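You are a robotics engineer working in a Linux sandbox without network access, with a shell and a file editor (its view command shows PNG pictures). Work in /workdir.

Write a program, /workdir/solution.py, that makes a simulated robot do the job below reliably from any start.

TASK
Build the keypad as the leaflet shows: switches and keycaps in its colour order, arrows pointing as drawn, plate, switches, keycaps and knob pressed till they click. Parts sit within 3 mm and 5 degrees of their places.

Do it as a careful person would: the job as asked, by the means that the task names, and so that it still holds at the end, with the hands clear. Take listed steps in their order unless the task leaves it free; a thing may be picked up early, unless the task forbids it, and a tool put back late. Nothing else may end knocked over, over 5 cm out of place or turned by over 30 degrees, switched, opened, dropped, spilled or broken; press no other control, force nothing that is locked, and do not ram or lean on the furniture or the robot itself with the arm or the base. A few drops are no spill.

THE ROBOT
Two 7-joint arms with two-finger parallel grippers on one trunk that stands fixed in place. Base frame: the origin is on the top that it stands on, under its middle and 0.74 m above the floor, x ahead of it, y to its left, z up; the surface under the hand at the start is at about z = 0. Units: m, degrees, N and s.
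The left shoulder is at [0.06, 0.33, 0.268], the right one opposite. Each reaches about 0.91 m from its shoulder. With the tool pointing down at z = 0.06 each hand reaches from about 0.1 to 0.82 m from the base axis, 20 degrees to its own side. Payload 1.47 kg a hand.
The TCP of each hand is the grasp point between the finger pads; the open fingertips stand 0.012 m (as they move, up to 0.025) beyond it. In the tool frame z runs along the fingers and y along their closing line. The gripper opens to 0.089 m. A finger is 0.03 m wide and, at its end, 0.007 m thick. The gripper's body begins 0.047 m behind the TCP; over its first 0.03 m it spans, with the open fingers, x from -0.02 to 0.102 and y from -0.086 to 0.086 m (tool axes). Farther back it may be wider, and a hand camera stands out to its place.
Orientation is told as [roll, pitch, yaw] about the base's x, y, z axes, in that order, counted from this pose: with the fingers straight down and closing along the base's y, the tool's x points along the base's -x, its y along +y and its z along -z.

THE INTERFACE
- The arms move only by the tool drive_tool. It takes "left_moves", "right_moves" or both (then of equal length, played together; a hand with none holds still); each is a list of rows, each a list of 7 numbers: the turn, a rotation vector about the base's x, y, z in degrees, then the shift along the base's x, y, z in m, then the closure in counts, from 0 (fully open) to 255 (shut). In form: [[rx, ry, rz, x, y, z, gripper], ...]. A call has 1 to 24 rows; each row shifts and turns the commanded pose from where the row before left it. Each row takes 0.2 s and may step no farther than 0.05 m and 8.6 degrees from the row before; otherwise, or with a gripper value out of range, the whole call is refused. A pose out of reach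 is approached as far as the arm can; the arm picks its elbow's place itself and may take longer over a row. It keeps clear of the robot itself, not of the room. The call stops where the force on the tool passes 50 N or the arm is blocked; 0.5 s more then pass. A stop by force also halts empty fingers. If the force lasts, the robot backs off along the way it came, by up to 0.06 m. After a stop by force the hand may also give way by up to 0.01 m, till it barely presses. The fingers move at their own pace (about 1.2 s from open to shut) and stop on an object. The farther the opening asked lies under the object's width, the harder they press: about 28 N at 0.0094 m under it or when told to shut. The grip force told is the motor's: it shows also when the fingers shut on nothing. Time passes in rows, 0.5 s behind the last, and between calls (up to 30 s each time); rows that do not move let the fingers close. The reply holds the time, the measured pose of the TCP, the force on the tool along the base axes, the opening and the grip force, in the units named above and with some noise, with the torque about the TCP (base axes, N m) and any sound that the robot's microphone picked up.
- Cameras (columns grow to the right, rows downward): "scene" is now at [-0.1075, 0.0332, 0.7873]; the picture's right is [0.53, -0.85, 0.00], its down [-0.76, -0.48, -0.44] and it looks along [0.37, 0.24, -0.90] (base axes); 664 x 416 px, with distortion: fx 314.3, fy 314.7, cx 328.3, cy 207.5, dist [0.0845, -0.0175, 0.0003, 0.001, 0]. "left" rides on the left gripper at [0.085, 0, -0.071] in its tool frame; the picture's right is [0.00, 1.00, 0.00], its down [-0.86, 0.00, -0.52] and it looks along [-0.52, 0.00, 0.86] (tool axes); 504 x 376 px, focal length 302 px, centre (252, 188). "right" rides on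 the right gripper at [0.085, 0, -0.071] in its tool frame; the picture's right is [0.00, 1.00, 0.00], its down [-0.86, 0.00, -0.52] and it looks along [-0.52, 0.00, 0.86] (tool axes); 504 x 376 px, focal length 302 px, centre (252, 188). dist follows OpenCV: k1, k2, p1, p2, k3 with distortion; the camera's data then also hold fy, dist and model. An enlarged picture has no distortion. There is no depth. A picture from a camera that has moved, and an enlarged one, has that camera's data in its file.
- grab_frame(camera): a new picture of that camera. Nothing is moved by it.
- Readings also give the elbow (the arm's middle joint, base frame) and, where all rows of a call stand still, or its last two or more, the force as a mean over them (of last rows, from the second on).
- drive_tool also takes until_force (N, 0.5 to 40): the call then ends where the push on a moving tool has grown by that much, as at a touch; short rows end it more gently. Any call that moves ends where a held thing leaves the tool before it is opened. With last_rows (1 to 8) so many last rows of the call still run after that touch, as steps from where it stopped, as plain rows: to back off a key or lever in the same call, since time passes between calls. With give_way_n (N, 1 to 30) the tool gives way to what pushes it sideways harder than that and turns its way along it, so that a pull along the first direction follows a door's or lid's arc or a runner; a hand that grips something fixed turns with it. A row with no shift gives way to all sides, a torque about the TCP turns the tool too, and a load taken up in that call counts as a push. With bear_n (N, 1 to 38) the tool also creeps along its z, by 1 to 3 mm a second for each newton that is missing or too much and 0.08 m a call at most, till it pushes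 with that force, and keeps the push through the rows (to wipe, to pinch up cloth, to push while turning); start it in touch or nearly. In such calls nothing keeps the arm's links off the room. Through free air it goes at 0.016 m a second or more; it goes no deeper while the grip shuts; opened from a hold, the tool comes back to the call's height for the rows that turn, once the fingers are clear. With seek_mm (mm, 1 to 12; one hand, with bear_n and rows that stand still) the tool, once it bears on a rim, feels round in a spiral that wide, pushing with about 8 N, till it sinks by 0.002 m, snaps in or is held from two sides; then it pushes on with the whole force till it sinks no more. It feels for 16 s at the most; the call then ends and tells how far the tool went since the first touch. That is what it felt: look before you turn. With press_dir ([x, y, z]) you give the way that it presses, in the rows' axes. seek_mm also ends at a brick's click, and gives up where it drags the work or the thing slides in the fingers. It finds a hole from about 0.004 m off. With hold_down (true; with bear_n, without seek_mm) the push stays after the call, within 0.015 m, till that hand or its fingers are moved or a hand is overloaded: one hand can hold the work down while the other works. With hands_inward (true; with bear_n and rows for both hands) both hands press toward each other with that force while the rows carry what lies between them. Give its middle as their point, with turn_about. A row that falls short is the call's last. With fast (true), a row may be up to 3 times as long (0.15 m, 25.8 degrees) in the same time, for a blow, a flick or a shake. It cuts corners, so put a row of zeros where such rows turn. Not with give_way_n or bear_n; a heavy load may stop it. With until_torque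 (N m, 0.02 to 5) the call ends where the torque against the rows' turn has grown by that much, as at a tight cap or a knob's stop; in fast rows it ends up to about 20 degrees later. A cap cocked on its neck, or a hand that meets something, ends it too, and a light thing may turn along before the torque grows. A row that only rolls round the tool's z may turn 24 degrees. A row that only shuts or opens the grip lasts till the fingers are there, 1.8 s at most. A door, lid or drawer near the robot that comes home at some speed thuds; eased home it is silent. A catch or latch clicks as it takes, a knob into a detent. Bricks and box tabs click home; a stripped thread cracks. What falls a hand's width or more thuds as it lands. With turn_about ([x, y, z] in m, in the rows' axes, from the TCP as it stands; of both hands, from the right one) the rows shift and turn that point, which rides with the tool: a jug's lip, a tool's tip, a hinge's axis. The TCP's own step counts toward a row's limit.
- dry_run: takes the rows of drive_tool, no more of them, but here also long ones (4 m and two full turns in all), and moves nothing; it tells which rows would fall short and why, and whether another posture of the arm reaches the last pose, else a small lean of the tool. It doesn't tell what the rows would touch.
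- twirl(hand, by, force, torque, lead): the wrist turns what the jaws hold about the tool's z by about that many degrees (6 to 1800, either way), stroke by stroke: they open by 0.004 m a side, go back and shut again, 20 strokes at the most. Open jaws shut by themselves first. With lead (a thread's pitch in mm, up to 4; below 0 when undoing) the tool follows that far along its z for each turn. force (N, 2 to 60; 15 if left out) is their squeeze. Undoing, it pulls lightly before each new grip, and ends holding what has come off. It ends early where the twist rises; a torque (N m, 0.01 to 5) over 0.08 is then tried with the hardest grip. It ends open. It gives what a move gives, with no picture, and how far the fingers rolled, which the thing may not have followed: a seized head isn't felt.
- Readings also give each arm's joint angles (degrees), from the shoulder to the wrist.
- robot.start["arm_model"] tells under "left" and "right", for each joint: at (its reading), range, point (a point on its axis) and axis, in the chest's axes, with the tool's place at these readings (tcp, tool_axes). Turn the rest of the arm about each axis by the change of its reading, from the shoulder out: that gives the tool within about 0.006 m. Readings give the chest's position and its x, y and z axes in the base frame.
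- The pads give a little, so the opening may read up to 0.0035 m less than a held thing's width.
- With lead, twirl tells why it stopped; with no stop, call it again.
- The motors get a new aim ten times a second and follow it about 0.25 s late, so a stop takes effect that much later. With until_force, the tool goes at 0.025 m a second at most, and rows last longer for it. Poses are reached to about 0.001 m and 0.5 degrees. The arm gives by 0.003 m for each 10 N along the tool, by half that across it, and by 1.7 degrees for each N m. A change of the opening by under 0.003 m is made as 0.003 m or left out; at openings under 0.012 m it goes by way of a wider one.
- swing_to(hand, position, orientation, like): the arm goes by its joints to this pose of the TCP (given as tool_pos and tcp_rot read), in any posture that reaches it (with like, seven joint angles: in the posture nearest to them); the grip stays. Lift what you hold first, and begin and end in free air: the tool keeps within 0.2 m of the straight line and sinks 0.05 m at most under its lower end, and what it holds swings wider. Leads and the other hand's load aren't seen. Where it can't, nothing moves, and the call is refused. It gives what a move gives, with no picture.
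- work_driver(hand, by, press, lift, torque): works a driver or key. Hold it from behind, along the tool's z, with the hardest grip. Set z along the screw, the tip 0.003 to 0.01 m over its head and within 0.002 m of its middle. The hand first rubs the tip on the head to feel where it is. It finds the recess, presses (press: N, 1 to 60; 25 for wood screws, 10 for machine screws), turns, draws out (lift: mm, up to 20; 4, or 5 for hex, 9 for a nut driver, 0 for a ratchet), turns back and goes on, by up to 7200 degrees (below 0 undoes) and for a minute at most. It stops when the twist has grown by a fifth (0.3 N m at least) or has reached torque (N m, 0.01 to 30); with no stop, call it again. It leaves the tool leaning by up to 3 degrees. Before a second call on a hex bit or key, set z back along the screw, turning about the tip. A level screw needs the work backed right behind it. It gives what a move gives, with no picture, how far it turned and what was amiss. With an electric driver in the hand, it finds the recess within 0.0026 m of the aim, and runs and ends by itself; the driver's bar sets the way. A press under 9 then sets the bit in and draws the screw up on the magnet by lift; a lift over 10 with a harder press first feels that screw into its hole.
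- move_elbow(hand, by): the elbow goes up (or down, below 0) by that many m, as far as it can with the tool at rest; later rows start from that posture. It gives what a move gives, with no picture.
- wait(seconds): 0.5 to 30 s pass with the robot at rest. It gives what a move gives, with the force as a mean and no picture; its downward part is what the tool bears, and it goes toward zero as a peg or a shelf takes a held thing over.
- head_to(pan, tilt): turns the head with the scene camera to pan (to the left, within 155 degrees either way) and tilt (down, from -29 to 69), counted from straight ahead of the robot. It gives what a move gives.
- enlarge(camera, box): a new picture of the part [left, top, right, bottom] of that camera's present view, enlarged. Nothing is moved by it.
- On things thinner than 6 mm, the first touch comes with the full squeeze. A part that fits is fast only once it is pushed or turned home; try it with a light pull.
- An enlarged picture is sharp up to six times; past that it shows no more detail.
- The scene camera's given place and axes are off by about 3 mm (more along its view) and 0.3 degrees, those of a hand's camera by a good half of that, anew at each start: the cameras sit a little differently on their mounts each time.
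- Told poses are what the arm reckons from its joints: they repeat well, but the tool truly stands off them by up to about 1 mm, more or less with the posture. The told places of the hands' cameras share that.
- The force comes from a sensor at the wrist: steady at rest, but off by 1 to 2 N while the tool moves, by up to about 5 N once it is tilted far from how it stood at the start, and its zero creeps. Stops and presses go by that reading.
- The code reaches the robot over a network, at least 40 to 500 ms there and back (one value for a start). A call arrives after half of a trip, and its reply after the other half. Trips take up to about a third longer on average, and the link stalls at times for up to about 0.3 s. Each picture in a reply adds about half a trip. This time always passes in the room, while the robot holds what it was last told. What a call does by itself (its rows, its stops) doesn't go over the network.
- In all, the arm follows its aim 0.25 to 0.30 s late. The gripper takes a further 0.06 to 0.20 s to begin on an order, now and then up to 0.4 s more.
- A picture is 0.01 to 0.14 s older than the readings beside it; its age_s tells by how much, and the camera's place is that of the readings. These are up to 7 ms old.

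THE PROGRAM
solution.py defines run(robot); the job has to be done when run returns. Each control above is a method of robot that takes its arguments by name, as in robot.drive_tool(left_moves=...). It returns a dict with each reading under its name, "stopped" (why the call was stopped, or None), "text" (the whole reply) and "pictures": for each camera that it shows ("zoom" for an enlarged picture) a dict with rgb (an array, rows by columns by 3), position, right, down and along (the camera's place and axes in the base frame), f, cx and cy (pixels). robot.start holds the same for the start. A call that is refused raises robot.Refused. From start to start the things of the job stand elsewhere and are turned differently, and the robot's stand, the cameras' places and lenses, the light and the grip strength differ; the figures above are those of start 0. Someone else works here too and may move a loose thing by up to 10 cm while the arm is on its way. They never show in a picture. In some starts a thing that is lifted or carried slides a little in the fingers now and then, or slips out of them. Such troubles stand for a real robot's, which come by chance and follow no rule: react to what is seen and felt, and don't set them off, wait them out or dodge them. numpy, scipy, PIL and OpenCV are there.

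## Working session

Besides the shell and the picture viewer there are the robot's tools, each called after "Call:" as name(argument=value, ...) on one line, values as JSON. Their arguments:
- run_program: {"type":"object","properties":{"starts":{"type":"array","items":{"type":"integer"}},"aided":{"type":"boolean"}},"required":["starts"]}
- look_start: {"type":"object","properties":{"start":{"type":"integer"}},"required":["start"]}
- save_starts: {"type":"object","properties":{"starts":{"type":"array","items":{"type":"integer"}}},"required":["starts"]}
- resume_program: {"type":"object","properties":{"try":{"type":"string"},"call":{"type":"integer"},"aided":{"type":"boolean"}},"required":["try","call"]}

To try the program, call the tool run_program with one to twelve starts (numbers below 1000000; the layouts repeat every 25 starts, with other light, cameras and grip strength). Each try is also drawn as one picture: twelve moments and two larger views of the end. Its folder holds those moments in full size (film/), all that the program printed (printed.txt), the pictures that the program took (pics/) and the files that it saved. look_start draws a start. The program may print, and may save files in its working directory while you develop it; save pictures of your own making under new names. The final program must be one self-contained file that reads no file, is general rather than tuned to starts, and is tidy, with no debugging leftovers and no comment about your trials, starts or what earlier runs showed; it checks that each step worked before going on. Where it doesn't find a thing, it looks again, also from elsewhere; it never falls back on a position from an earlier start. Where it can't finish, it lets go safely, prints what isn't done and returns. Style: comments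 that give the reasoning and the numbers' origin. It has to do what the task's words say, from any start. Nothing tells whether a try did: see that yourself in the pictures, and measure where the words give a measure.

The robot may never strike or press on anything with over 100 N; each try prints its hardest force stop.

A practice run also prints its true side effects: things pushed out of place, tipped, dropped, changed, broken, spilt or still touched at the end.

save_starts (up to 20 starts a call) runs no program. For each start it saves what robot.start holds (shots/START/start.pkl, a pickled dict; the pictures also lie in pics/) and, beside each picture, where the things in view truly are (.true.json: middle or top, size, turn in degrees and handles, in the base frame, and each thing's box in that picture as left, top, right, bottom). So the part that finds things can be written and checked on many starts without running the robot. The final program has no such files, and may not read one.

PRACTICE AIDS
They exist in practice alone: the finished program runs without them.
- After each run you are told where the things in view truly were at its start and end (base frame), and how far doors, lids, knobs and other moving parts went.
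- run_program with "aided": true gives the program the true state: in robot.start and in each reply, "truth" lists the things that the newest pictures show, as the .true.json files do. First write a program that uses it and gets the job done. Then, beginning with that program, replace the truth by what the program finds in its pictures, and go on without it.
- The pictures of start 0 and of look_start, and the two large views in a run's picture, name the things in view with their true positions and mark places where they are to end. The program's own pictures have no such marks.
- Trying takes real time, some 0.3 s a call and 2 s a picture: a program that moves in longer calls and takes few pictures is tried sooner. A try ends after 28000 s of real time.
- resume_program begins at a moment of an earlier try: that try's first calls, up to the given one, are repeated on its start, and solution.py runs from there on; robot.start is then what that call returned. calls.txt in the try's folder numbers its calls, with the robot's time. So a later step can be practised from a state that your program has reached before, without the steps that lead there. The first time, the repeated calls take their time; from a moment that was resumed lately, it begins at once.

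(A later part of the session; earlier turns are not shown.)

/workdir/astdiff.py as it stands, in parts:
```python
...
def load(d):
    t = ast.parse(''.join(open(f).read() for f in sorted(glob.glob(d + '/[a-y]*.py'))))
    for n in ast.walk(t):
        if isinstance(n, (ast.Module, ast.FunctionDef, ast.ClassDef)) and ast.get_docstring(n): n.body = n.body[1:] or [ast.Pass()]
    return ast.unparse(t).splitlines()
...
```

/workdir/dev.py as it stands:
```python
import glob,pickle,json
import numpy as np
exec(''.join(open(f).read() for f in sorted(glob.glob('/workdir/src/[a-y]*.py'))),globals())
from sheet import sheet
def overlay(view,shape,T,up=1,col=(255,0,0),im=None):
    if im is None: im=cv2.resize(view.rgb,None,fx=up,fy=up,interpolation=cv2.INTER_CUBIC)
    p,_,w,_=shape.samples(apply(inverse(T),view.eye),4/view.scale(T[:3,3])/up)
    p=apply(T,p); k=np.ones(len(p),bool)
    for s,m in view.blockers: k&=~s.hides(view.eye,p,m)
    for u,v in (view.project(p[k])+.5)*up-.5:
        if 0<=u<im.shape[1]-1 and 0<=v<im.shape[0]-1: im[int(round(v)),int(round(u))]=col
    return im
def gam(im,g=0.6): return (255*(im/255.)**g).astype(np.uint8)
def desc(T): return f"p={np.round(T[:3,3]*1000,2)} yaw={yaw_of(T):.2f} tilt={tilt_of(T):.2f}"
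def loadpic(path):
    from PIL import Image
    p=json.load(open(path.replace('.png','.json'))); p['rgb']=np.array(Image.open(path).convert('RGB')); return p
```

Call:
run_program(starts=[149,150,151,152,153,154,155,156,157,158,159,160])

```text
start 149: the program ran to its end; ended at 715 s after 476 calls; force stops 0; side effects: none; picture: runs/084_start149/film.png
truly, at the start (base frame, m): keypad case middle [0.222, 0.185, 0.01], turned -1.0 degrees; keypad board middle [0.172, 0.299, 0.01], turned 67.0 degrees; switch plate middle [0.314, -0.027, 0.017], turned -87.0 degrees; red key switch middle [0.262, 0.469, 0.008], turned 6.0 degrees; blue key switch middle [0.335, 0.226, 0.008], turned -152.0 degrees; yellow key switch middle [0.43, 0.243, 0.008], turned 29.0 degrees; green keycap middle [0.425, 0.372, 0.012], turned 131.0 degrees; orange keycap middle [0.333, 0.088, 0.006], turned 3.0 degrees; purple keycap middle [0.394, 0.13, 0.006], turned -94.0 degrees; teal keycap middle [0.448, 0.468, 0.006], turned 53.0 degrees; volume knob middle [0.429, 0.192, 0.008], turned 165.0 degrees; leaflet middle [0.595, 0.241, 0.133], turned -88.0 degrees; plate holder middle [0.314, -0.027, 0.007], turned -87.0 degrees; switch holder middle [0.32, 0.337, 0.003], turned -90.0 degrees; phone case pack middle [0.798, -0.034, 0.248], turned -90.0 degrees; scrap tray middle [0.36, -0.19, 0.013], turned -90.0 degrees
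truly, at the end (base frame, m): keypad case middle [0.244, 0.159, 0.01], turned 13.0 degrees; keypad board middle [0.244, 0.159, 0.022], turned 13.0 degrees; switch plate middle [0.244, 0.159, 0.019], turned 13.0 degrees; red key switch middle [0.2, 0.149, 0.024], turned 103.0 degrees; green keycap middle [0.2, 0.149, 0.033], turned 12.0 degrees; orange keycap middle [0.219, 0.154, 0.033], turned -168.0 degrees; purple keycap middle [0.237, 0.158, 0.033], turned 13.0 degrees; teal keycap middle [0.256, 0.162, 0.033], turned 12.0 degrees; volume knob middle [0.283, 0.168, 0.03], turned -62.0 degrees; switch holder middle [0.32, 0.337, 0.003], turned -90.0 degrees; plate holder middle [0.314, -0.027, 0.007], turned -87.0 degrees; clear dome middle [0.395, -0.503, 0.026], turned -90.0 degrees; leaflet middle [0.595, 0.241, 0.133], turned -88.0 degrees; camera parts holder middle [0.33, -0.545, 0.003], turned -90.0 degrees; leaflet middle [0.599, -0.4, 0.133], turned -90.0 degrees; scrap tray middle [0.36, -0.19, 0.013], turned -90.0 degrees

start 150: the program ran to its end; ended at 797 s after 514 calls; force stops 0; side effects: none; picture: runs/084_start150/film.png
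truly, at the start (base frame, m): keypad case middle [0.371, 0.168, 0.01], turned 180.0 degrees; keypad board middle [0.193, 0.045, 0.019], turned 38.0 degrees; switch plate middle [0.315, 0.027, 0.017], turned -92.0 degrees; red key switch middle [0.225, 0.275, 0.008], turned 83.0 degrees; blue key switch middle [0.149, 0.145, 0.008], turned 142.0 degrees; brown key switch middle [0.181, 0.222, 0.008], turned 28.0 degrees; yellow key switch middle [0.252, 0.2, 0.008], turned -101.0 degrees; green keycap middle [0.305, 0.419, 0.012], turned -76.0 degrees; orange keycap middle [0.29, 0.528, 0.006], turned 170.0 degrees; purple keycap middle [0.049, 0.205, 0.006], turned 142.0 degrees; teal keycap middle [0.253, 0.156, 0.006], turned -74.0 degrees; volume knob middle [0.36, 0.294, 0.008], turned -83.0 degrees; phone case pack middle [0.748, 0.016, 0.248], turned -90.0 degrees; leaflet middle [0.555, 0.22, 0.133], turned -89.0 degrees; earphone pack middle [0.738, -0.137, 0.248], turned -90.0 degrees; plate holder middle [0.315, 0.027, 0.007], turned -92.0 degrees
truly, at the end (base frame, m): keypad case middle [0.371, 0.168, 0.01], turned -180.0 degrees; keypad board middle [0.371, 0.168, 0.022], turned -180.0 degrees; switch plate middle [0.371, 0.168, 0.019], turned -180.0 degrees; blue key switch middle [0.397, 0.168, 0.024], turned 90.0 degrees; brown key switch middle [0.378, 0.168, 0.024], turned -90.0 degrees; green keycap middle [0.416, 0.168, 0.033], turned -180.0 degrees; orange keycap middle [0.397, 0.168, 0.033], turned 0.0 degrees; purple keycap middle [0.378, 0.168, 0.033], turned 180.0 degrees; teal keycap middle [0.359, 0.168, 0.033], turned -180.0 degrees; volume knob middle [0.331, 0.168, 0.03], turned -30.0 degrees; clear dome middle [0.345, -0.453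, 0.026], turned -90.0 degrees; camera parts holder middle [0.28, -0.495, 0.003], turned -90.0 degrees; switch holder middle [0.244, 0.406, 0.003], turned -82.0 degrees; leaflet middle [0.555, 0.22, 0.133], turned -89.0 degrees; leaflet middle [0.549, -0.35, 0.133], turned -90.0 degrees; phone case pack middle [0.753, 0.323, 0.488], turned -90.0 degrees

start 151: the program ran to its end; ended at 848 s after 538 calls; force stops 0; side effects: none; picture: runs/084_start151/film.png
truly, at the start (base frame, m): keypad case middle [0.269, 0.158, 0.01], turned 30.0 degrees; keypad board middle [0.174, -0.058, 0.015], turned -38.0 degrees; switch plate middle [0.3, 0.001, 0.017], turned -86.0 degrees; red key switch middle [0.294, 0.48, 0.008], turned -170.0 degrees; blue key switch middle [0.369, 0.322, 0.014], turned 151.0 degrees; yellow key switch middle [0.366, 0.147, 0.008], turned 79.0 degrees; green keycap middle [0.274, 0.427, 0.006], turned 119.0 degrees; orange keycap middle [0.443, 0.032, 0.006], turned -84.0 degrees; purple keycap middle [0.374, 0.415, 0.006], turned 151.0 degrees; teal keycap middle [0.417, 0.152, 0.006], turned -161.0 degrees; volume knob middle [0.157, 0.169, 0.008], turned 171.0 degrees; leaflet middle [0.599, 0.17, 0.133], turned -90.0 degrees; plate holder middle [0.3, 0.001, 0.007], turned -86.0 degrees; phone case pack middle [0.798, -0.034, 0.248], turned -90.0 degrees; scrap tray middle [0.36, -0.19, 0.013], turned -90.0 degrees; switch holder middle [0.327, 0.301, 0.003], turned -93.0 degrees
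truly, at the end (base frame, m): keypad case middle [0.269, 0.158, 0.01], turned 30.0 degrees; switch plate middle [0.269, 0.158, 0.019], turned 30.0 degrees; green keycap middle [0.23, 0.135, 0.033], turned 30.0 degrees; orange keycap middle [0.246, 0.145, 0.033], turned -150.0 degrees; purple keycap middle [0.263, 0.154, 0.033], turned 30.0 degrees; teal keycap middle [0.279, 0.164, 0.033], turned 30.0 degrees; volume knob middle [0.304, 0.178, 0.03], turned 0.0 degrees; clear dome middle [0.395, -0.503, 0.026], turned -90.0 degrees; camera parts holder middle [0.33, -0.545, 0.003], turned -90.0 degrees; leaflet middle [0.599, -0.4, 0.133], turned -90.0 degrees; switch holder middle [0.327, 0.301, 0.003], turned -93.0 degrees; new lens middle [0.25, -0.23, 0.012], turned -90.0 degrees

start 152: the program ran to its end; ended at 697 s after 479 calls; force stops 0; side effects: none; picture: runs/084_start152/film.png
truly, at the start (base frame, m): keypad case middle [0.203, 0.164, 0.01], turned 5.0 degrees; keypad board middle [0.112, -0.052, 0.017], turned -121.0 degrees; switch plate middle [0.217, 0.027, 0.017], turned -96.0 degrees; red key switch middle [0.372, 0.222, 0.008], turned 153.0 degrees; blue key switch middle [0.325, 0.253, 0.008], turned -65.0 degrees; brown key switch middle [0.345, 0.421, 0.014], turned 9.0 degrees; green keycap middle [0.332, 0.33, 0.012], turned 116.0 degrees; orange keycap middle [0.058, 0.13, 0.006], turned 57.0 degrees; purple keycap middle [0.306, 0.149, 0.006], turned 79.0 degrees; volume knob middle [0.107, 0.203, 0.008], turned -78.0 degrees; leaflet middle [0.499, 0.188, 0.133], turned -90.0 degrees; phone case pack middle [0.698, -0.034, 0.248], turned -90.0 degrees; card reader pack middle [0.695, 0.12, 0.488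], turned -90.0 degrees; holder pack middle [0.7, -0.034, 0.488], turned -90.0 degrees; earphone pack middle [0.687, -0.187, 0.248], turned -90.0 degrees; switch holder middle [0.248, 0.359, 0.003], turned -88.0 degrees
truly, at the end (base frame, m): keypad case middle [0.247, 0.176, 0.01], turned 20.0 degrees; keypad board middle [0.247, 0.176, 0.022], turned 20.0 degrees; switch plate middle [0.247, 0.176, 0.019], turned 20.0 degrees; red key switch middle [0.205, 0.161, 0.024], turned -70.0 degrees; blue key switch middle [0.223, 0.167, 0.024], turned 110.0 degrees; green keycap middle [0.205, 0.161, 0.033], turned 20.0 degrees; orange keycap middle [0.223, 0.167, 0.033], turned 110.0 degrees; purple keycap middle [0.24, 0.174, 0.033], turned 20.0 degrees; teal keycap middle [0.258, 0.18, 0.033], turned 20.0 degrees; volume knob middle [0.284, 0.19, 0.03], turned -157.0 degrees; clear dome middle [0.295, -0.503, 0.026], turned -90.0 degrees; leaflet middle [0.499, -0.4, 0.133], turned -90.0 degrees; camera parts holder middle [0.23, -0.545, 0.003], turned -90.0 degrees; leaflet middle [0.499, 0.188, 0.133], turned -90.0 degrees; switch holder middle [0.248, 0.359, 0.003], turned -88.0 degrees; phone case pack middle [0.703, 0.273, 0.488], turned -90.0 degrees

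start 153: the program ran to its end; ended at 761 s after 535 calls; force stops 0; side effects: none; picture: runs/084_start153/film.png
truly, at the start (base frame, m): keypad case middle [0.268, 0.229, 0.01], turned -77.0 degrees; keypad board middle [0.38, 0.143, 0.014], turned 23.0 degrees; switch plate middle [0.27, 0.04, 0.017], turned -90.0 degrees; red key switch middle [0.168, 0.212, 0.008], turned -166.0 degrees; blue key switch middle [0.375, 0.363, 0.014], turned 176.0 degrees; brown key switch middle [0.073, 0.248, 0.008], turned 38.0 degrees; yellow key switch middle [0.119, 0.184, 0.008], turned 141.0 degrees; green keycap middle [0.394, 0.4, 0.008], turned 15.0 degrees; orange keycap middle [0.401, 0.282, 0.006], turned 88.0 degrees; purple keycap middle [0.29, 0.517, 0.006], turned 5.0 degrees; volume knob middle [0.151, 0.258, 0.008], turned -22.0 degrees; phone case pack middle [0.748, 0.016, 0.248], turned -90.0 degrees; earphone pack middle [0.738, -0.137, 0.248], turned -90.0 degrees; leaflet middle [0.551, 0.23, 0.133], turned -91.0 degrees; holder pack middle [0.75, 0.016, 0.488], turned -90.0 degrees; plate holder middle [0.27, 0.04, 0.007], turned -90.0 degrees
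truly, at the end (base frame, m): keypad case middle [0.292, 0.221, 0.01], turned -77.0 degrees; keypad board middle [0.292, 0.221, 0.022], turned -77.0 degrees; switch plate middle [0.292, 0.221, 0.019], turned -77.0 degrees; red key switch middle [0.282, 0.265, 0.024], turned -167.0 degrees; yellow key switch middle [0.295, 0.209, 0.024], turned -167.0 degrees; green keycap middle [0.282, 0.265, 0.033], turned -77.0 degrees; orange keycap middle [0.286, 0.247, 0.033], turned 103.0 degrees; purple keycap middle [0.291, 0.228, 0.033], turned -77.0 degrees; teal keycap middle [0.295, 0.209, 0.033], turned -77.0 degrees; volume knob middle [0.301, 0.182, 0.03], turned -48.0 degrees; clear dome middle [0.345, -0.453, 0.026], turned -90.0 degrees; camera parts holder middle [0.28, -0.495, 0.003], turned -90.0 degrees; leaflet middle [0.549, -0.35, 0.133], turned -90.0 degrees; switch holder middle [0.272, 0.384, 0.003], turned -91.0 degrees

start 154: the program ran to its end; ended at 864 s after 513 calls; force stops 0; side effects: none; picture: runs/084_start154/film.png
truly, at the start (base frame, m): keypad case middle [0.311, 0.211, 0.01], turned 51.0 degrees; keypad board middle [0.151, -0.026, 0.015], turned -162.0 degrees; switch plate middle [0.286, 0.036, 0.017], turned -96.0 degrees; red key switch middle [0.103, 0.238, 0.008], turned 94.0 degrees; blue key switch middle [0.406, 0.254, 0.008], turned 127.0 degrees; brown key switch middle [0.198, 0.266, 0.008], turned -128.0 degrees; yellow key switch middle [0.092, 0.491, 0.008], turned 4.0 degrees; green keycap middle [0.302, 0.512, 0.006], turned 175.0 degrees; orange keycap middle [0.408, 0.489, 0.006], turned 25.0 degrees; purple keycap middle [0.301, 0.38, 0.012], turned 91.0 degrees; teal keycap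 middle [0.366, 0.328, 0.012], turned -63.0 degrees; volume knob middle [0.199, 0.186, 0.008], turned 11.0 degrees; leaflet middle [0.543, 0.234, 0.133], turned -92.0 degrees; phone case pack middle [0.748, 0.017, 0.248], turned -90.0 degrees; plate holder middle [0.286, 0.036, 0.007], turned -96.0 degrees; earphone pack middle [0.738, -0.137, 0.248], turned -90.0 degrees
truly, at the end (base frame, m): keypad case middle [0.311, 0.211, 0.01], turned 51.0 degrees; keypad board middle [0.311, 0.211, 0.022], turned 51.0 degrees; switch plate middle [0.311, 0.211, 0.019], turned 51.0 degrees; yellow key switch middle [0.319, 0.221, 0.024], turned -39.0 degrees; green keycap middle [0.283, 0.176, 0.033], turned 51.0 degrees; orange keycap middle [0.295, 0.191, 0.033], turned 141.0 degrees; purple keycap middle [0.307, 0.206, 0.033], turned 51.0 degrees; teal keycap middle [0.319, 0.221, 0.033], turned 51.0 degrees; volume knob middle [0.336, 0.242, 0.03], turned 127.0 degrees; clear dome middle [0.345, -0.453, 0.026], turned -90.0 degrees; camera parts holder middle [0.28, -0.495, 0.003], turned -90.0 degrees; leaflet middle [0.549, -0.35, 0.133], turned -90.0 degrees; switch holder middle [0.27, 0.387, 0.003], turned -90.0 degrees

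start 155: the program ran to its end; ended at 838 s after 510 calls; force stops 0; side effects: none; picture: runs/084_start155/film.png
truly, at the start (base frame, m): keypad case middle [0.298, 0.159, 0.01], turned 1.0 degrees; keypad board middle [0.15, -0.001, 0.019], turned -64.0 degrees; switch plate middle [0.261, -0.026, 0.017], turned -83.0 degrees; red key switch middle [0.325, 0.224, 0.014], turned 169.0 degrees; blue key switch middle [0.419, 0.21, 0.008], turned 121.0 degrees; brown key switch middle [0.284, 0.278, 0.014], turned -179.0 degrees; yellow key switch middle [0.204, 0.101, 0.008], turned -56.0 degrees; green keycap middle [0.059, 0.243, 0.006], turned 120.0 degrees; orange keycap middle [0.197, 0.17, 0.006], turned 134.0 degrees; purple keycap middle [0.387, 0.102, 0.006], turned 172.0 degrees; volume knob middle [0.442, -0.125, 0.008], turned -58.0 degrees; leaflet middle [0.55, 0.124, 0.133], turned -90.0 degrees; plate holder middle [0.261, -0.026, 0.007], turned -83.0 degrees; phone case pack middle [0.748, -0.084, 0.248], turned -90.0 degrees; switch holder middle [0.27, 0.287, 0.003], turned -90.0 degrees; scrap tray middle [0.31, -0.24, 0.013], turned -90.0 degrees
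truly, at the end (base frame, m): keypad case middle [0.298, 0.159, 0.01], turned 1.0 degrees; keypad board middle [0.298, 0.159, 0.022], turned 1.0 degrees; switch plate middle [0.298, 0.159, 0.019], turned 1.0 degrees; blue key switch middle [0.273, 0.159, 0.024], turned -89.0 degrees; yellow key switch middle [0.311, 0.159, 0.024], turned -89.0 degrees; green keycap middle [0.253, 0.158, 0.033], turned 0.0 degrees; orange keycap middle [0.273, 0.159, 0.033], turned -90.0 degrees; purple keycap middle [0.292, 0.159, 0.033], turned 0.0 degrees; teal keycap middle [0.311, 0.159, 0.033], turned 0.0 degrees; volume knob middle [0.338, 0.16, 0.03], turned -105.0 degrees; clear dome middle [0.345, -0.553, 0.026], turned -90.0 degrees; camera parts holder middle [0.28, -0.595, 0.003], turned -90.0 degrees; leaflet middle [0.549, -0.45, 0.133], turned -90.0 degrees; new lens middle [0.2, -0.28, 0.012], turned -90.0 degrees; scrap tray middle [0.31, -0.24, 0.013], turned -90.0 degrees

start 156: the program ran to its end; ended at 842 s after 554 calls; force stops 0; side effects: none; picture: runs/084_start156/film.png
truly, at the start (base frame, m): keypad case middle [0.307, 0.144, 0.01], turned 26.0 degrees; keypad board middle [0.193, 0.291, 0.016], turned -91.0 degrees; switch plate middle [0.22, -0.01, 0.017], turned -90.0 degrees; red key switch middle [0.315, 0.238, 0.008], turned 158.0 degrees; brown key switch middle [0.307, 0.461, 0.008], turned 121.0 degrees; yellow key switch middle [0.072, 0.159, 0.008], turned -42.0 degrees; green keycap middle [0.238, 0.285, 0.012], turned 13.0 degrees; orange keycap middle [0.222, 0.323, 0.012], turned 169.0 degrees; purple keycap middle [0.202, 0.186, 0.006], turned 0.0 degrees; teal keycap middle [0.117, 0.233, 0.006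], turned -111.0 degrees; volume knob middle [0.093, 0.102, 0.008], turned -86.0 degrees; phone case pack middle [0.698, -0.034, 0.248], turned -90.0 degrees; earphone pack middle [0.687, -0.187, 0.248], turned -90.0 degrees; leaflet middle [0.5, 0.187, 0.133], turned -88.0 degrees; card reader pack middle [0.697, -0.187, 0.488], turned -90.0 degrees; switch holder middle [0.268, 0.348, 0.003], turned -93.0 degrees
truly, at the end (base frame, m): keypad case middle [0.308, 0.143, 0.01], turned 26.0 degrees; switch plate middle [0.308, 0.143, 0.019], turned 26.0 degrees; green keycap middle [0.267, 0.123, 0.033], turned 26.0 degrees; orange keycap middle [0.284, 0.131, 0.033], turned -154.0 degrees; purple keycap middle [0.301, 0.14, 0.033], turned 26.0 degrees; teal keycap middle [0.318, 0.148, 0.033], turned 26.0 degrees; volume knob middle [0.343, 0.16, 0.03], turned 146.0 degrees; clear dome middle [0.295, -0.503, 0.026], turned -90.0 degrees; leaflet middle [0.499, -0.4, 0.133], turned -90.0 degrees; camera parts holder middle [0.23, -0.545, 0.003], turned -90.0 degrees; switch holder middle [0.268, 0.348, 0.003], turned -93.0 degrees; leaflet middle [0.5, 0.187, 0.133], turned -88.0 degrees; card reader pack middle [0.689, -0.494, 0.248], turned -90.0 degrees; cable pack middle [0.692, -0.34, 0.488], turned -90.0 degrees; cable pack middle [0.704, -0.34, 0.248], turned -90.0 degrees

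start 157: the program ran to its end; ended at 652 s after 466 calls; force stops 0; side effects: none; picture: runs/084_start157/film.png
truly, at the start (base frame, m): keypad case middle [0.29, 0.224, 0.01], turned -85.0 degrees; keypad board middle [0.218, -0.041, 0.015], turned 92.0 degrees; switch plate middle [0.308, 0.042, 0.017], turned -97.0 degrees; red key switch middle [0.353, 0.231, 0.008], turned 94.0 degrees; blue key switch middle [0.396, 0.259, 0.008], turned 69.0 degrees; brown key switch middle [0.288, 0.433, 0.014], turned -118.0 degrees; yellow key switch middle [0.211, 0.267, 0.008], turned -152.0 degrees; green keycap middle [0.129, 0.252, 0.006], turned -30.0 degrees; purple keycap middle [0.105, 0.09, 0.006], turned 162.0 degrees; teal keycap middle [0.402, 0.194, 0.006], turned 91.0 degrees; volume knob middle [0.146, 0.116, 0.008], turned 115.0 degrees; plate holder middle [0.308, 0.042, 0.007], turned -97.0 degrees; leaflet middle [0.54, 0.226, 0.133], turned -90.0 degrees; scrap tray middle [0.31, -0.14, 0.013], turned -90.0 degrees; switch holder middle [0.26, 0.411, 0.003], turned -76.0 degrees; phone case pack middle [0.748, 0.016, 0.248], turned -90.0 degrees
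truly, at the end (base frame, m): keypad case middle [0.29, 0.227, 0.01], turned -86.0 degrees; keypad board middle [0.29, 0.227, 0.022], turned -85.0 degrees; switch plate middle [0.29, 0.227, 0.019], turned -86.0 degrees; red key switch middle [0.287, 0.272, 0.024], turned 94.0 degrees; blue key switch middle [0.288, 0.253, 0.024], turned 94.0 degrees; yellow key switch middle [0.291, 0.215, 0.024], turned 94.0 degrees; green keycap middle [0.287, 0.272, 0.033], turned -86.0 degrees; orange keycap middle [0.288, 0.253, 0.033], turned 95.0 degrees; purple keycap middle [0.29, 0.234, 0.033], turned -86.0 degrees; teal keycap middle [0.291, 0.215, 0.033], turned -86.0 degrees; volume knob middle [0.293, 0.187, 0.03], turned 168.0 degrees; clear dome middle [0.345, -0.453, 0.026], turned -90.0 degrees; camera parts holder middle [0.28, -0.495, 0.003], turned -90.0 degrees; switch holder middle [0.26, 0.411, 0.003], turned -76.0 degrees; leaflet middle [0.549, -0.35, 0.133], turned -90.0 degrees; leaflet middle [0.54, 0.226, 0.133], turned -90.0 degrees

start 158: the program ran to its end; ended at 1029 s after 590 calls; force stops 0; side effects: none; picture: runs/084_start158/film.png
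truly, at the start (base frame, m): keypad case middle [0.359, 0.181, 0.01], turned -159.0 degrees; keypad board middle [0.238, 0.153, 0.01], turned -67.0 degrees; switch plate middle [0.328, 0.018, 0.017], turned -87.0 degrees; red key switch middle [0.185, -0.02, 0.008], turned 98.0 degrees; blue key switch middle [0.337, 0.437, 0.014], turned -159.0 degrees; green keycap middle [0.122, 0.256, 0.006], turned -96.0 degrees; orange keycap middle [0.412, 0.304, 0.01], turned 21.0 degrees; purple keycap middle [0.2, 0.241, 0.006], turned -95.0 degrees; teal keycap middle [0.404, 0.375, 0.012], turned -106.0 degrees; volume knob middle [0.172, 0.06, 0.008], turned -92.0 degrees; leaflet middle [0.567, 0.134, 0.133], turned -90.0 degrees; phone case pack middle [0.798, -0.034, 0.248], turned -90.0 degrees; plate holder middle [0.328, 0.018, 0.007], turned -87.0 degrees; switch holder middle [0.301, 0.375, 0.003], turned -93.0 degrees; earphone pack middle [0.787, -0.187, 0.248], turned -90.0 degrees; scrap tray middle [0.36, -0.19, 0.013], turned -90.0 degrees
truly, at the end (base frame, m): keypad case middle [0.36, 0.181, 0.01], turned -159.0 degrees; keypad board middle [0.359, 0.181, 0.022], turned -159.0 degrees; switch plate middle [0.36, 0.181, 0.019], turned -159.0 degrees; red key switch middle [0.402, 0.197, 0.024], turned -69.0 degrees; green keycap middle [0.402, 0.197, 0.033], turned -159.0 degrees; orange keycap middle [0.384, 0.19, 0.033], turned 111.0 degrees; purple keycap middle [0.366, 0.183, 0.033], turned -159.0 degrees; teal keycap middle [0.348, 0.176, 0.033], turned -159.0 degrees; volume knob middle [0.322, 0.167, 0.03], turned 126.0 degrees; clear dome middle [0.395, -0.503, 0.026], turned -90.0 degrees; camera parts holder middle [0.33, -0.545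, 0.003], turned -90.0 degrees; switch holder middle [0.301, 0.375, 0.003], turned -93.0 degrees; leaflet middle [0.599, -0.4, 0.133], turned -90.0 degrees; new lens middle [0.25, -0.23, 0.012], turned -90.0 degrees

start 159: the program ran to its end; ended at 700 s after 457 calls; force stops 0; side effects: none; picture: runs/084_start159/film.png
truly, at the start (base frame, m): keypad case middle [0.15, 0.261, 0.01], turned 89.0 degrees; keypad board middle [0.196, -0.148, 0.02], turned 28.0 degrees; switch plate middle [0.299, -0.101, 0.017], turned -97.0 degrees; red key switch middle [0.095, 0.099, 0.008], turned -120.0 degrees; brown key switch middle [0.32, 0.264, 0.014], turned -65.0 degrees; yellow key switch middle [0.431, 0.077, 0.008], turned 64.0 degrees; green keycap middle [0.136, -0.052, 0.006], turned -161.0 degrees; orange keycap middle [0.373, 0.019, 0.006], turned 86.0 degrees; purple keycap middle [0.526, 0.352, 0.006], turned -40.0 degrees; teal keycap middle [0.382, 0.12, 0.006], turned -166.0 degrees; volume knob middle [0.14, 0.061, 0.008], turned 72.0 degrees; leaflet middle [0.596, 0.106, 0.133], turned -91.0 degrees; switch holder middle [0.318, 0.239, 0.003], turned -91.0 degrees; plate holder middle [0.299, -0.101, 0.007], turned -97.0 degrees
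truly, at the end (base frame, m): keypad case middle [0.22, 0.095, 0.01], turned 89.0 degrees; keypad board middle [0.22, 0.095, 0.022], turned 89.0 degrees; switch plate middle [0.22, 0.095, 0.019], turned 89.0 degrees; red key switch middle [0.219, 0.05, 0.024], turned -1.0 degrees; brown key switch middle [0.22, 0.088, 0.024], turned 89.0 degrees; yellow key switch middle [0.22, 0.107, 0.024], turned -91.0 degrees; green keycap middle [0.219, 0.05, 0.033], turned 89.0 degrees; orange keycap middle [0.22, 0.069, 0.033], turned 89.0 degrees; purple keycap middle [0.22, 0.088, 0.033], turned 89.0 degrees; teal keycap middle [0.22, 0.107, 0.033], turned 89.0 degrees; volume knob middle [0.221, 0.135, 0.03], turned -94.0 degrees; switch holder middle [0.318, 0.239, 0.003], turned -91.0 degrees; plate holder middle [0.299, -0.101, 0.007], turned -97.0 degrees; clear dome middle [0.395, -0.603, 0.026], turned -90.0 degrees; camera parts holder middle [0.33, -0.645, 0.003], turned -90.0 degrees; new lens middle [0.25, -0.33, 0.012], turned -90.0 degrees

start 160: the program ran to its end; ended at 774 s after 587 calls; force stops 0; side effects: none; picture: runs/084_start160/film.png
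truly, at the start (base frame, m): keypad case middle [0.403, 0.169, 0.01], turned 179.0 degrees; keypad board middle [0.137, 0.205, 0.01], turned 17.0 degrees; switch plate middle [0.302, -0.031, 0.017], turned -90.0 degrees; red key switch middle [0.274, 0.131, 0.008], turned 58.0 degrees; blue key switch middle [0.145, 0.056, 0.008], turned -15.0 degrees; brown key switch middle [0.426, 0.337, 0.014], turned -155.0 degrees; yellow key switch middle [0.292, 0.181, 0.008], turned -38.0 degrees; green keycap middle [0.463, 0.273, 0.006], turned -2.0 degrees; orange keycap middle [0.431, 0.105, 0.006], turned 71.0 degrees; purple keycap middle [0.195, 0.264, 0.006], turned 162.0 degrees; teal keycap middle [0.15, 0.296, 0.006], turned -134.0 degrees; volume knob middle [0.297, 0.225, 0.008], turned 51.0 degrees; leaflet middle [0.593, 0.115, 0.133], turned -92.0 degrees; plate holder middle [0.302, -0.031, 0.007], turned -90.0 degrees; switch holder middle [0.32, 0.337, 0.003], turned -90.0 degrees; scrap tray middle [0.36, -0.19, 0.013], turned -90.0 degrees
truly, at the end (base frame, m): keypad case middle [0.369, 0.174, 0.01], turned -133.0 degrees; switch plate middle [0.369, 0.174, 0.019], turned -133.0 degrees; blue key switch middle [0.387, 0.193, 0.024], turned -133.0 degrees; yellow key switch middle [0.361, 0.165, 0.024], turned 137.0 degrees; green keycap middle [0.4, 0.207, 0.033], turned -133.0 degrees; orange keycap middle [0.387, 0.193, 0.033], turned -133.0 degrees; purple keycap middle [0.374, 0.179, 0.033], turned -133.0 degrees; teal keycap middle [0.361, 0.165, 0.033], turned -133.0 degrees; volume knob middle [0.341, 0.145, 0.03], turned 60.0 degrees; clear dome middle [0.395, -0.503, 0.026], turned -90.0 degrees; camera parts holder middle [0.33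, -0.545, 0.003], turned -90.0 degrees; leaflet middle [0.599, -0.4, 0.133], turned -90.0 degrees; switch holder middle [0.32, 0.337, 0.003], turned -90.0 degrees; new lens middle [0.25, -0.23, 0.012], turned -90.0 degrees
```

```bash
cd /workdir && md5sum solution.py final_084.py runs/084_start*/solution.py | awk '{print $1}' | sort | uniq -c; wc -c runs/084_start*/printed.txt; ls runs/084_start149 runs/084_start149/film; cat mont.py; cat off.py | head -30
```

```text
     14 eec529a799d36b0288b064af7983e81b
0 runs/084_start149/printed.txt
0 runs/084_start150/printed.txt
0 runs/084_start151/printed.txt
0 runs/084_start152/printed.txt
0 runs/084_start153/printed.txt
0 runs/084_start154/printed.txt
0 runs/084_start155/printed.txt
0 runs/084_start156/printed.txt
0 runs/084_start157/printed.txt
0 runs/084_start158/printed.txt
0 runs/084_start159/printed.txt
0 runs/084_start160/printed.txt
0 total
runs/084_start149:
calls.txt
film
film.png
pics
printed.txt
solution.py

runs/084_start149/film:
00_0s.png
01_27s.png
02_73s.png
03_98s.png
04_129s.png
05_165s.png
06_234s.png
07_305s.png
08_377s.png
09_466s.png
10_639s.png
11_715s.png
import sys
from PIL import Image
out=sys.argv[1]; n=int(sys.argv[2]); fs=sys.argv[3:]
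ims=[Image.open(f).convert('RGB') for f in fs]
w=max(i.width for i in ims); h=max(i.height for i in ims)
M=Image.new('RGB',(w*n,h*((len(ims)+n-1)//n)))
for k,i in enumerate(ims): M.paste(i,((k%n)*w,(k//n)*h))
M.save(out)
"""offline Builder from a kept state"""
import pickle,zlib
from dev import *
def restore(run,n):
    S=pickle.load(open(f'/workdir/runs/{run}/states.pkl','rb'))
    if n not in S: print(sorted(S))
    d=pickle.loads(zlib.decompress(S[n])); init=Hand.__init__
    def fake(s,r,name): s.__dict__.update(d['hand']); s.robot=r
    Hand.__init__=fake; b=Builder(None); Hand.__init__=init
    for p,T in zip(b.parts,d['T']): p.T=T
    for i in d['built']: b.add(b.parts[i])
    for k in 'oriented hold holders fixed gains'.split(): setattr(b,k,d[k])
    b.leaflets = np.where((GRID[..., 0] > 0.33) & (b.fixed > 0.031), b.fixed, 0)
    b.hand.can_follow=lambda poses: True
    return b
```

```bash
cd /workdir && cat > m084.py <<'EOF'
import numpy as np
# true end poses as told by run 084: case, plate, green, orange, purple, teal, knob (x, y, yaw)
R = {
149: [(.244,.159,13),(.244,.159,13),(.2,.149,12),(.219,.154,-168),(.237,.158,13),(.256,.162,12),(.283,.168,0)],
150: [(.371,.168,-180),(.371,.168,-180),(.416,.168,-180),(.397,.168,0),(.378,.168,180),(.359,.168,-180),(.331,.168,0)],
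151: [(.269,.158,30),(.269,.158,30),(.23,.135,30),(.246,.145,-150),(.263,.154,30),(.279,.164,30),(.304,.178,0)],
152: [(.247,.176,20),(.247,.176,20),(.205,.161,20),(.223,.167,110),(.24,.174,20),(.258,.18,20),(.284,.19,0)],
153: [(.292,.221,-77),(.292,.221,-77),(.282,.265,-77),(.286,.247,103),(.291,.228,-77),(.295,.209,-77),(.301,.182,0)],
154: [(.311,.211,51),(.311,.211,51),(.283,.176,51),(.295,.191,141),(.307,.206,51),(.319,.221,51),(.336,.242,0)],
155: [(.298,.159,1),(.298,.159,1),(.253,.158,0),(.273,.159,-90),(.292,.159,0),(.311,.159,0),(.338,.16,0)],
156: [(.308,.143,26),(.308,.143,26),(.267,.123,26),(.284,.131,-154),(.301,.14,26),(.318,.148,26),(.343,.16,0)],
157: [(.29,.227,-86),(.29,.227,-86),(.287,.272,-86),(.288,.253,95),(.29,.234,-86),(.291,.215,-86),(.293,.187,0)],
158: [(.36,.181,-159),(.36,.181,-159),(.402,.197,-159),(.384,.19,111),(.366,.183,-159),(.348,.176,-159),(.322,.167,0)],
159: [(.22,.095,89),(.22,.095,89),(.219,.05,89),(.22,.069,89),(.22,.088,89),(.22,.107,89),(.221,.135,0)],
160: [(.369,.174,-133),(.369,.174,-133),(.4,.207,-133),(.387,.193,-133),(.374,.179,-133),(.361,.165,-133),(.341,.145,0)]}
X = [0,-45,-26,-7,12,40]; SYM=[360,360,90,360,360,None]
for s,(c,*ps) in R.items():
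    a=np.radians(c[2]); u=np.array([np.cos(a),np.sin(a)])
    d=[np.linalg.norm((np.array(p[:2])-c[:2])*1000-x*u) for p,x in zip(ps,X)]
    y=[abs((p[2]-c[2]+m/2)%m-m/2) for p,m in zip(ps,SYM) if m]
    print(s,f'worst {max(d):.1f} mm, {max(y):.0f} deg')
EOF
python3 m084.py
```

```text
149 worst 0.9 mm, 1 deg
150 worst 0.0 mm, 0 deg
151 worst 0.5 mm, 0 deg
152 worst 0.7 mm, 0 deg
153 worst 0.7 mm, 0 deg
154 worst 0.8 mm, 0 deg
155 worst 1.1 mm, 1 deg
156 worst 1.1 mm, 0 deg
157 worst 0.5 mm, 1 deg
158 worst 1.1 mm, 0 deg
159 worst 0.5 mm, 0 deg
160 worst 0.8 mm, 0 deg
```

```bash
cd /workdir && python3 - <<'EOF'
from PIL import Image
import glob
print(Image.open('runs/084_start149/film.png').size)
fs=[sorted(glob.glob(f'runs/084_start{s}/pics/*_zoom.png'))[-2] for s in range(149,161)]
ims=[Image.open(f).convert('RGB').resize((420,313)) for f in fs]
M=Image.new('RGB',(420*4,313*3))
for k,i in enumerate(ims): M.paste(i,((k%4)*420,(k//4)*313))
M.save('v.png')
EOF
for s in $(seq 149 160); do echo -n "$s: surveys(pictures) "; grep -c grab_frame runs/084_start$s/calls.txt; done
```

```text
(1280, 1000)
149: surveys(pictures) 6
150: surveys(pictures) 6
151: surveys(pictures) 9
152: surveys(pictures) 3
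153: surveys(pictures) 3
154: surveys(pictures) 6
155: surveys(pictures) 6
156: surveys(pictures) 6
157: surveys(pictures) 3
158: surveys(pictures) 9
159: surveys(pictures) 3
160: surveys(pictures) 6
```

View /workdir/v.png

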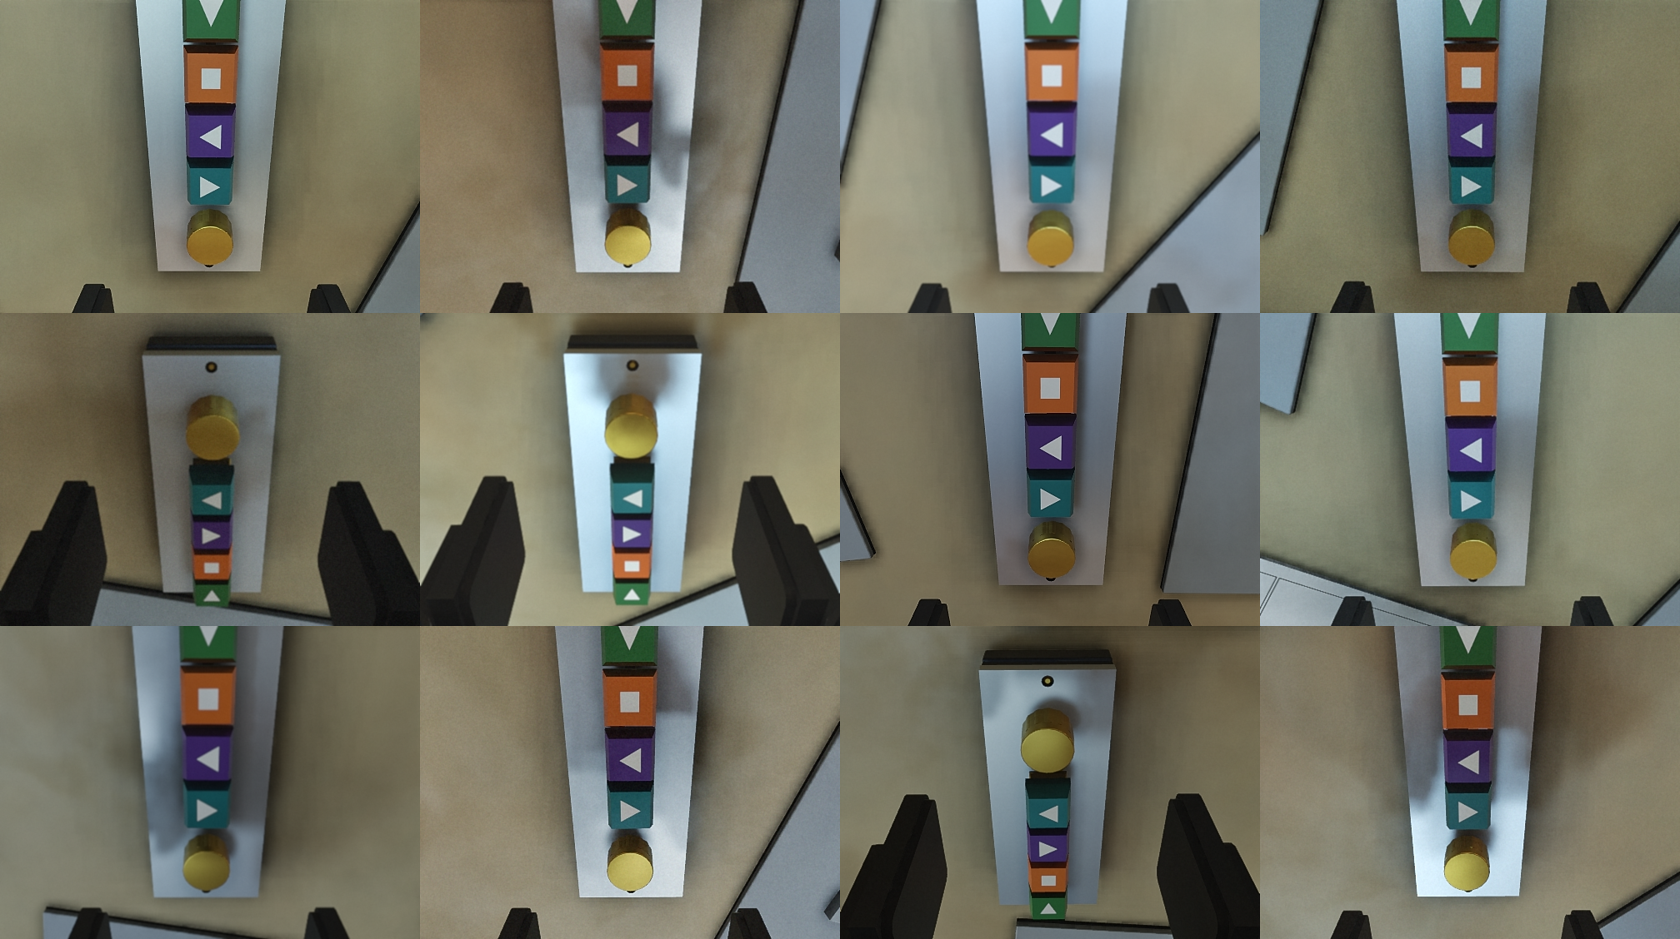

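View /workdir/runs/084_start158/film.png

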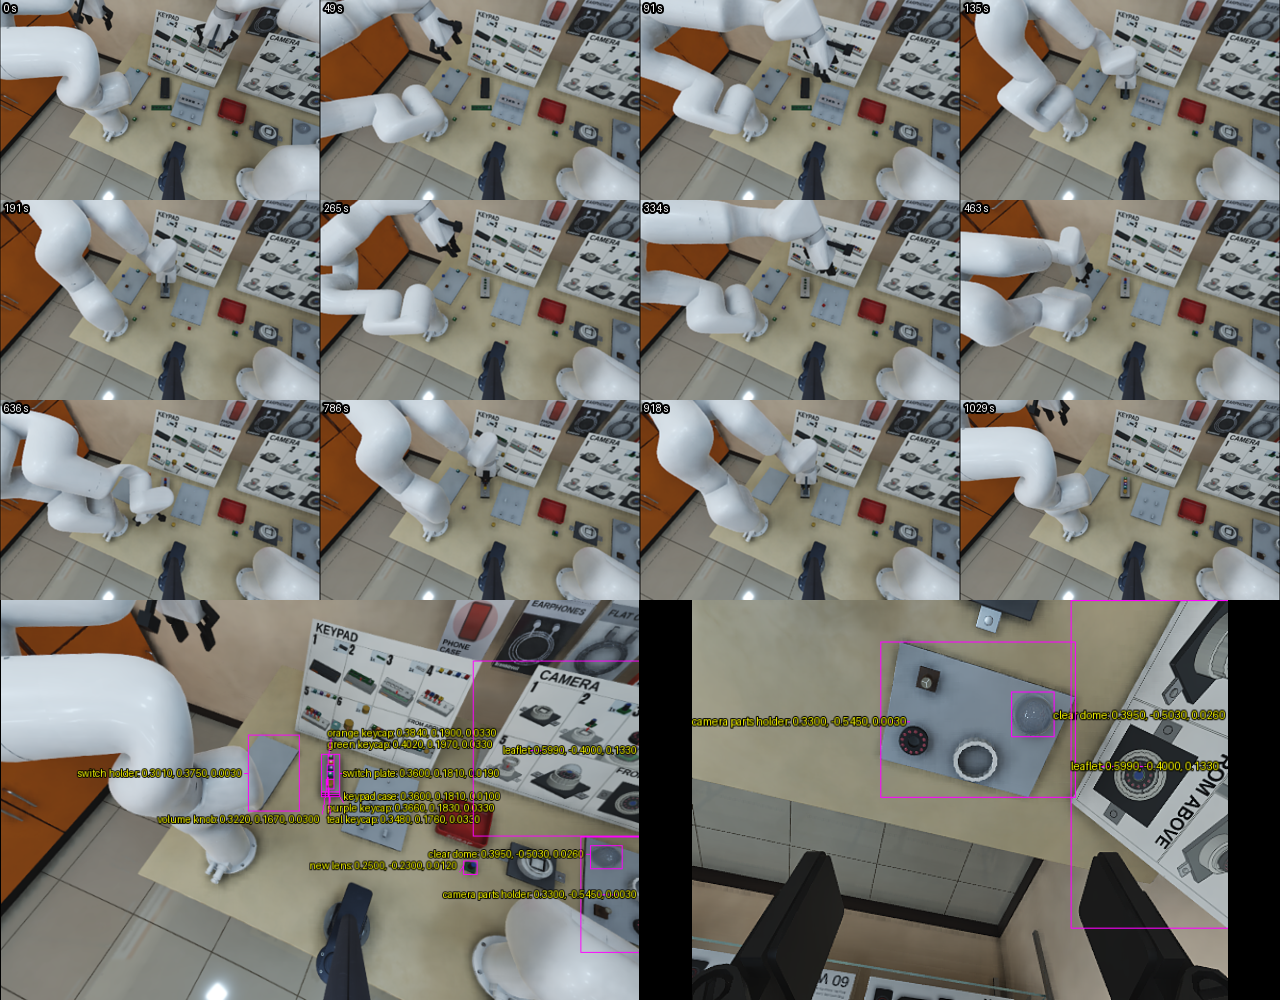

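```bash
cd /workdir && python3 - <<'EOF'
from PIL import Image, ImageDraw
import glob, json, numpy as np, os
case={149:(.244,.159),150:(.371,.168),151:(.269,.158),152:(.247,.176),153:(.292,.221),154:(.311,.211),155:(.298,.159),156:(.308,.143),157:(.29,.227),158:(.36,.181),159:(.22,.095),160:(.369,.174)}
def num(f): return int(os.path.basename(f).split('_')[0])
def mont(items,cols,out,size):
    M=Image.new('RGB',(size[0]*cols,size[1]*((len(items)+cols-1)//cols)))
    for k,(f,t) in enumerate(items):
        i=Image.open(f).convert('RGB').resize(size); ImageDraw.Draw(i).text((4,4),t,fill='red'); M.paste(i,((k%cols)*size[0],(k//cols)*size[1]))
    M.save(out)
A=[];B=[]
for s,c in case.items():
    z=sorted(glob.glob(f'runs/084_start{s}/pics/*_zoom.png'),key=num)
    calls=[l.split()[-1] for l in open(f'runs/084_start{s}/calls.txt')]
    # a press is a run of at least 7 moves with no picture, followed by the two inspection pictures
    pairs=[a for a,b in zip(z,z[1:]) if num(b)==num(a)+1 and np.linalg.norm(np.array(json.load(open(a[:-3]+'json'))['position'][:2])-c)<.15]
    prev={num(b):num(a) for a,b in zip(z,z[1:])}
    insp=[a for a in pairs if num(a)-prev.get(num(a),0)>=14]
    A.append((insp[-6],f'{s} {num(insp[-6])}'))
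    g=sorted(map(num,glob.glob(f'runs/084_start{s}/pics/*_left.png')))[1:]
    for n in g[3::3]:
        before=[f for f in z if num(f)<n][-2:]; after=[f for f in z if num(f)>n][:1]
        B+= [(f,f'{s} {num(f)} (survey {n})') for f in before+after]
mont(A,4,'v.png',(400,298)); mont(B,6,'v2.png',(300,224)); print(len(B))
EOF
```

```text
30
```

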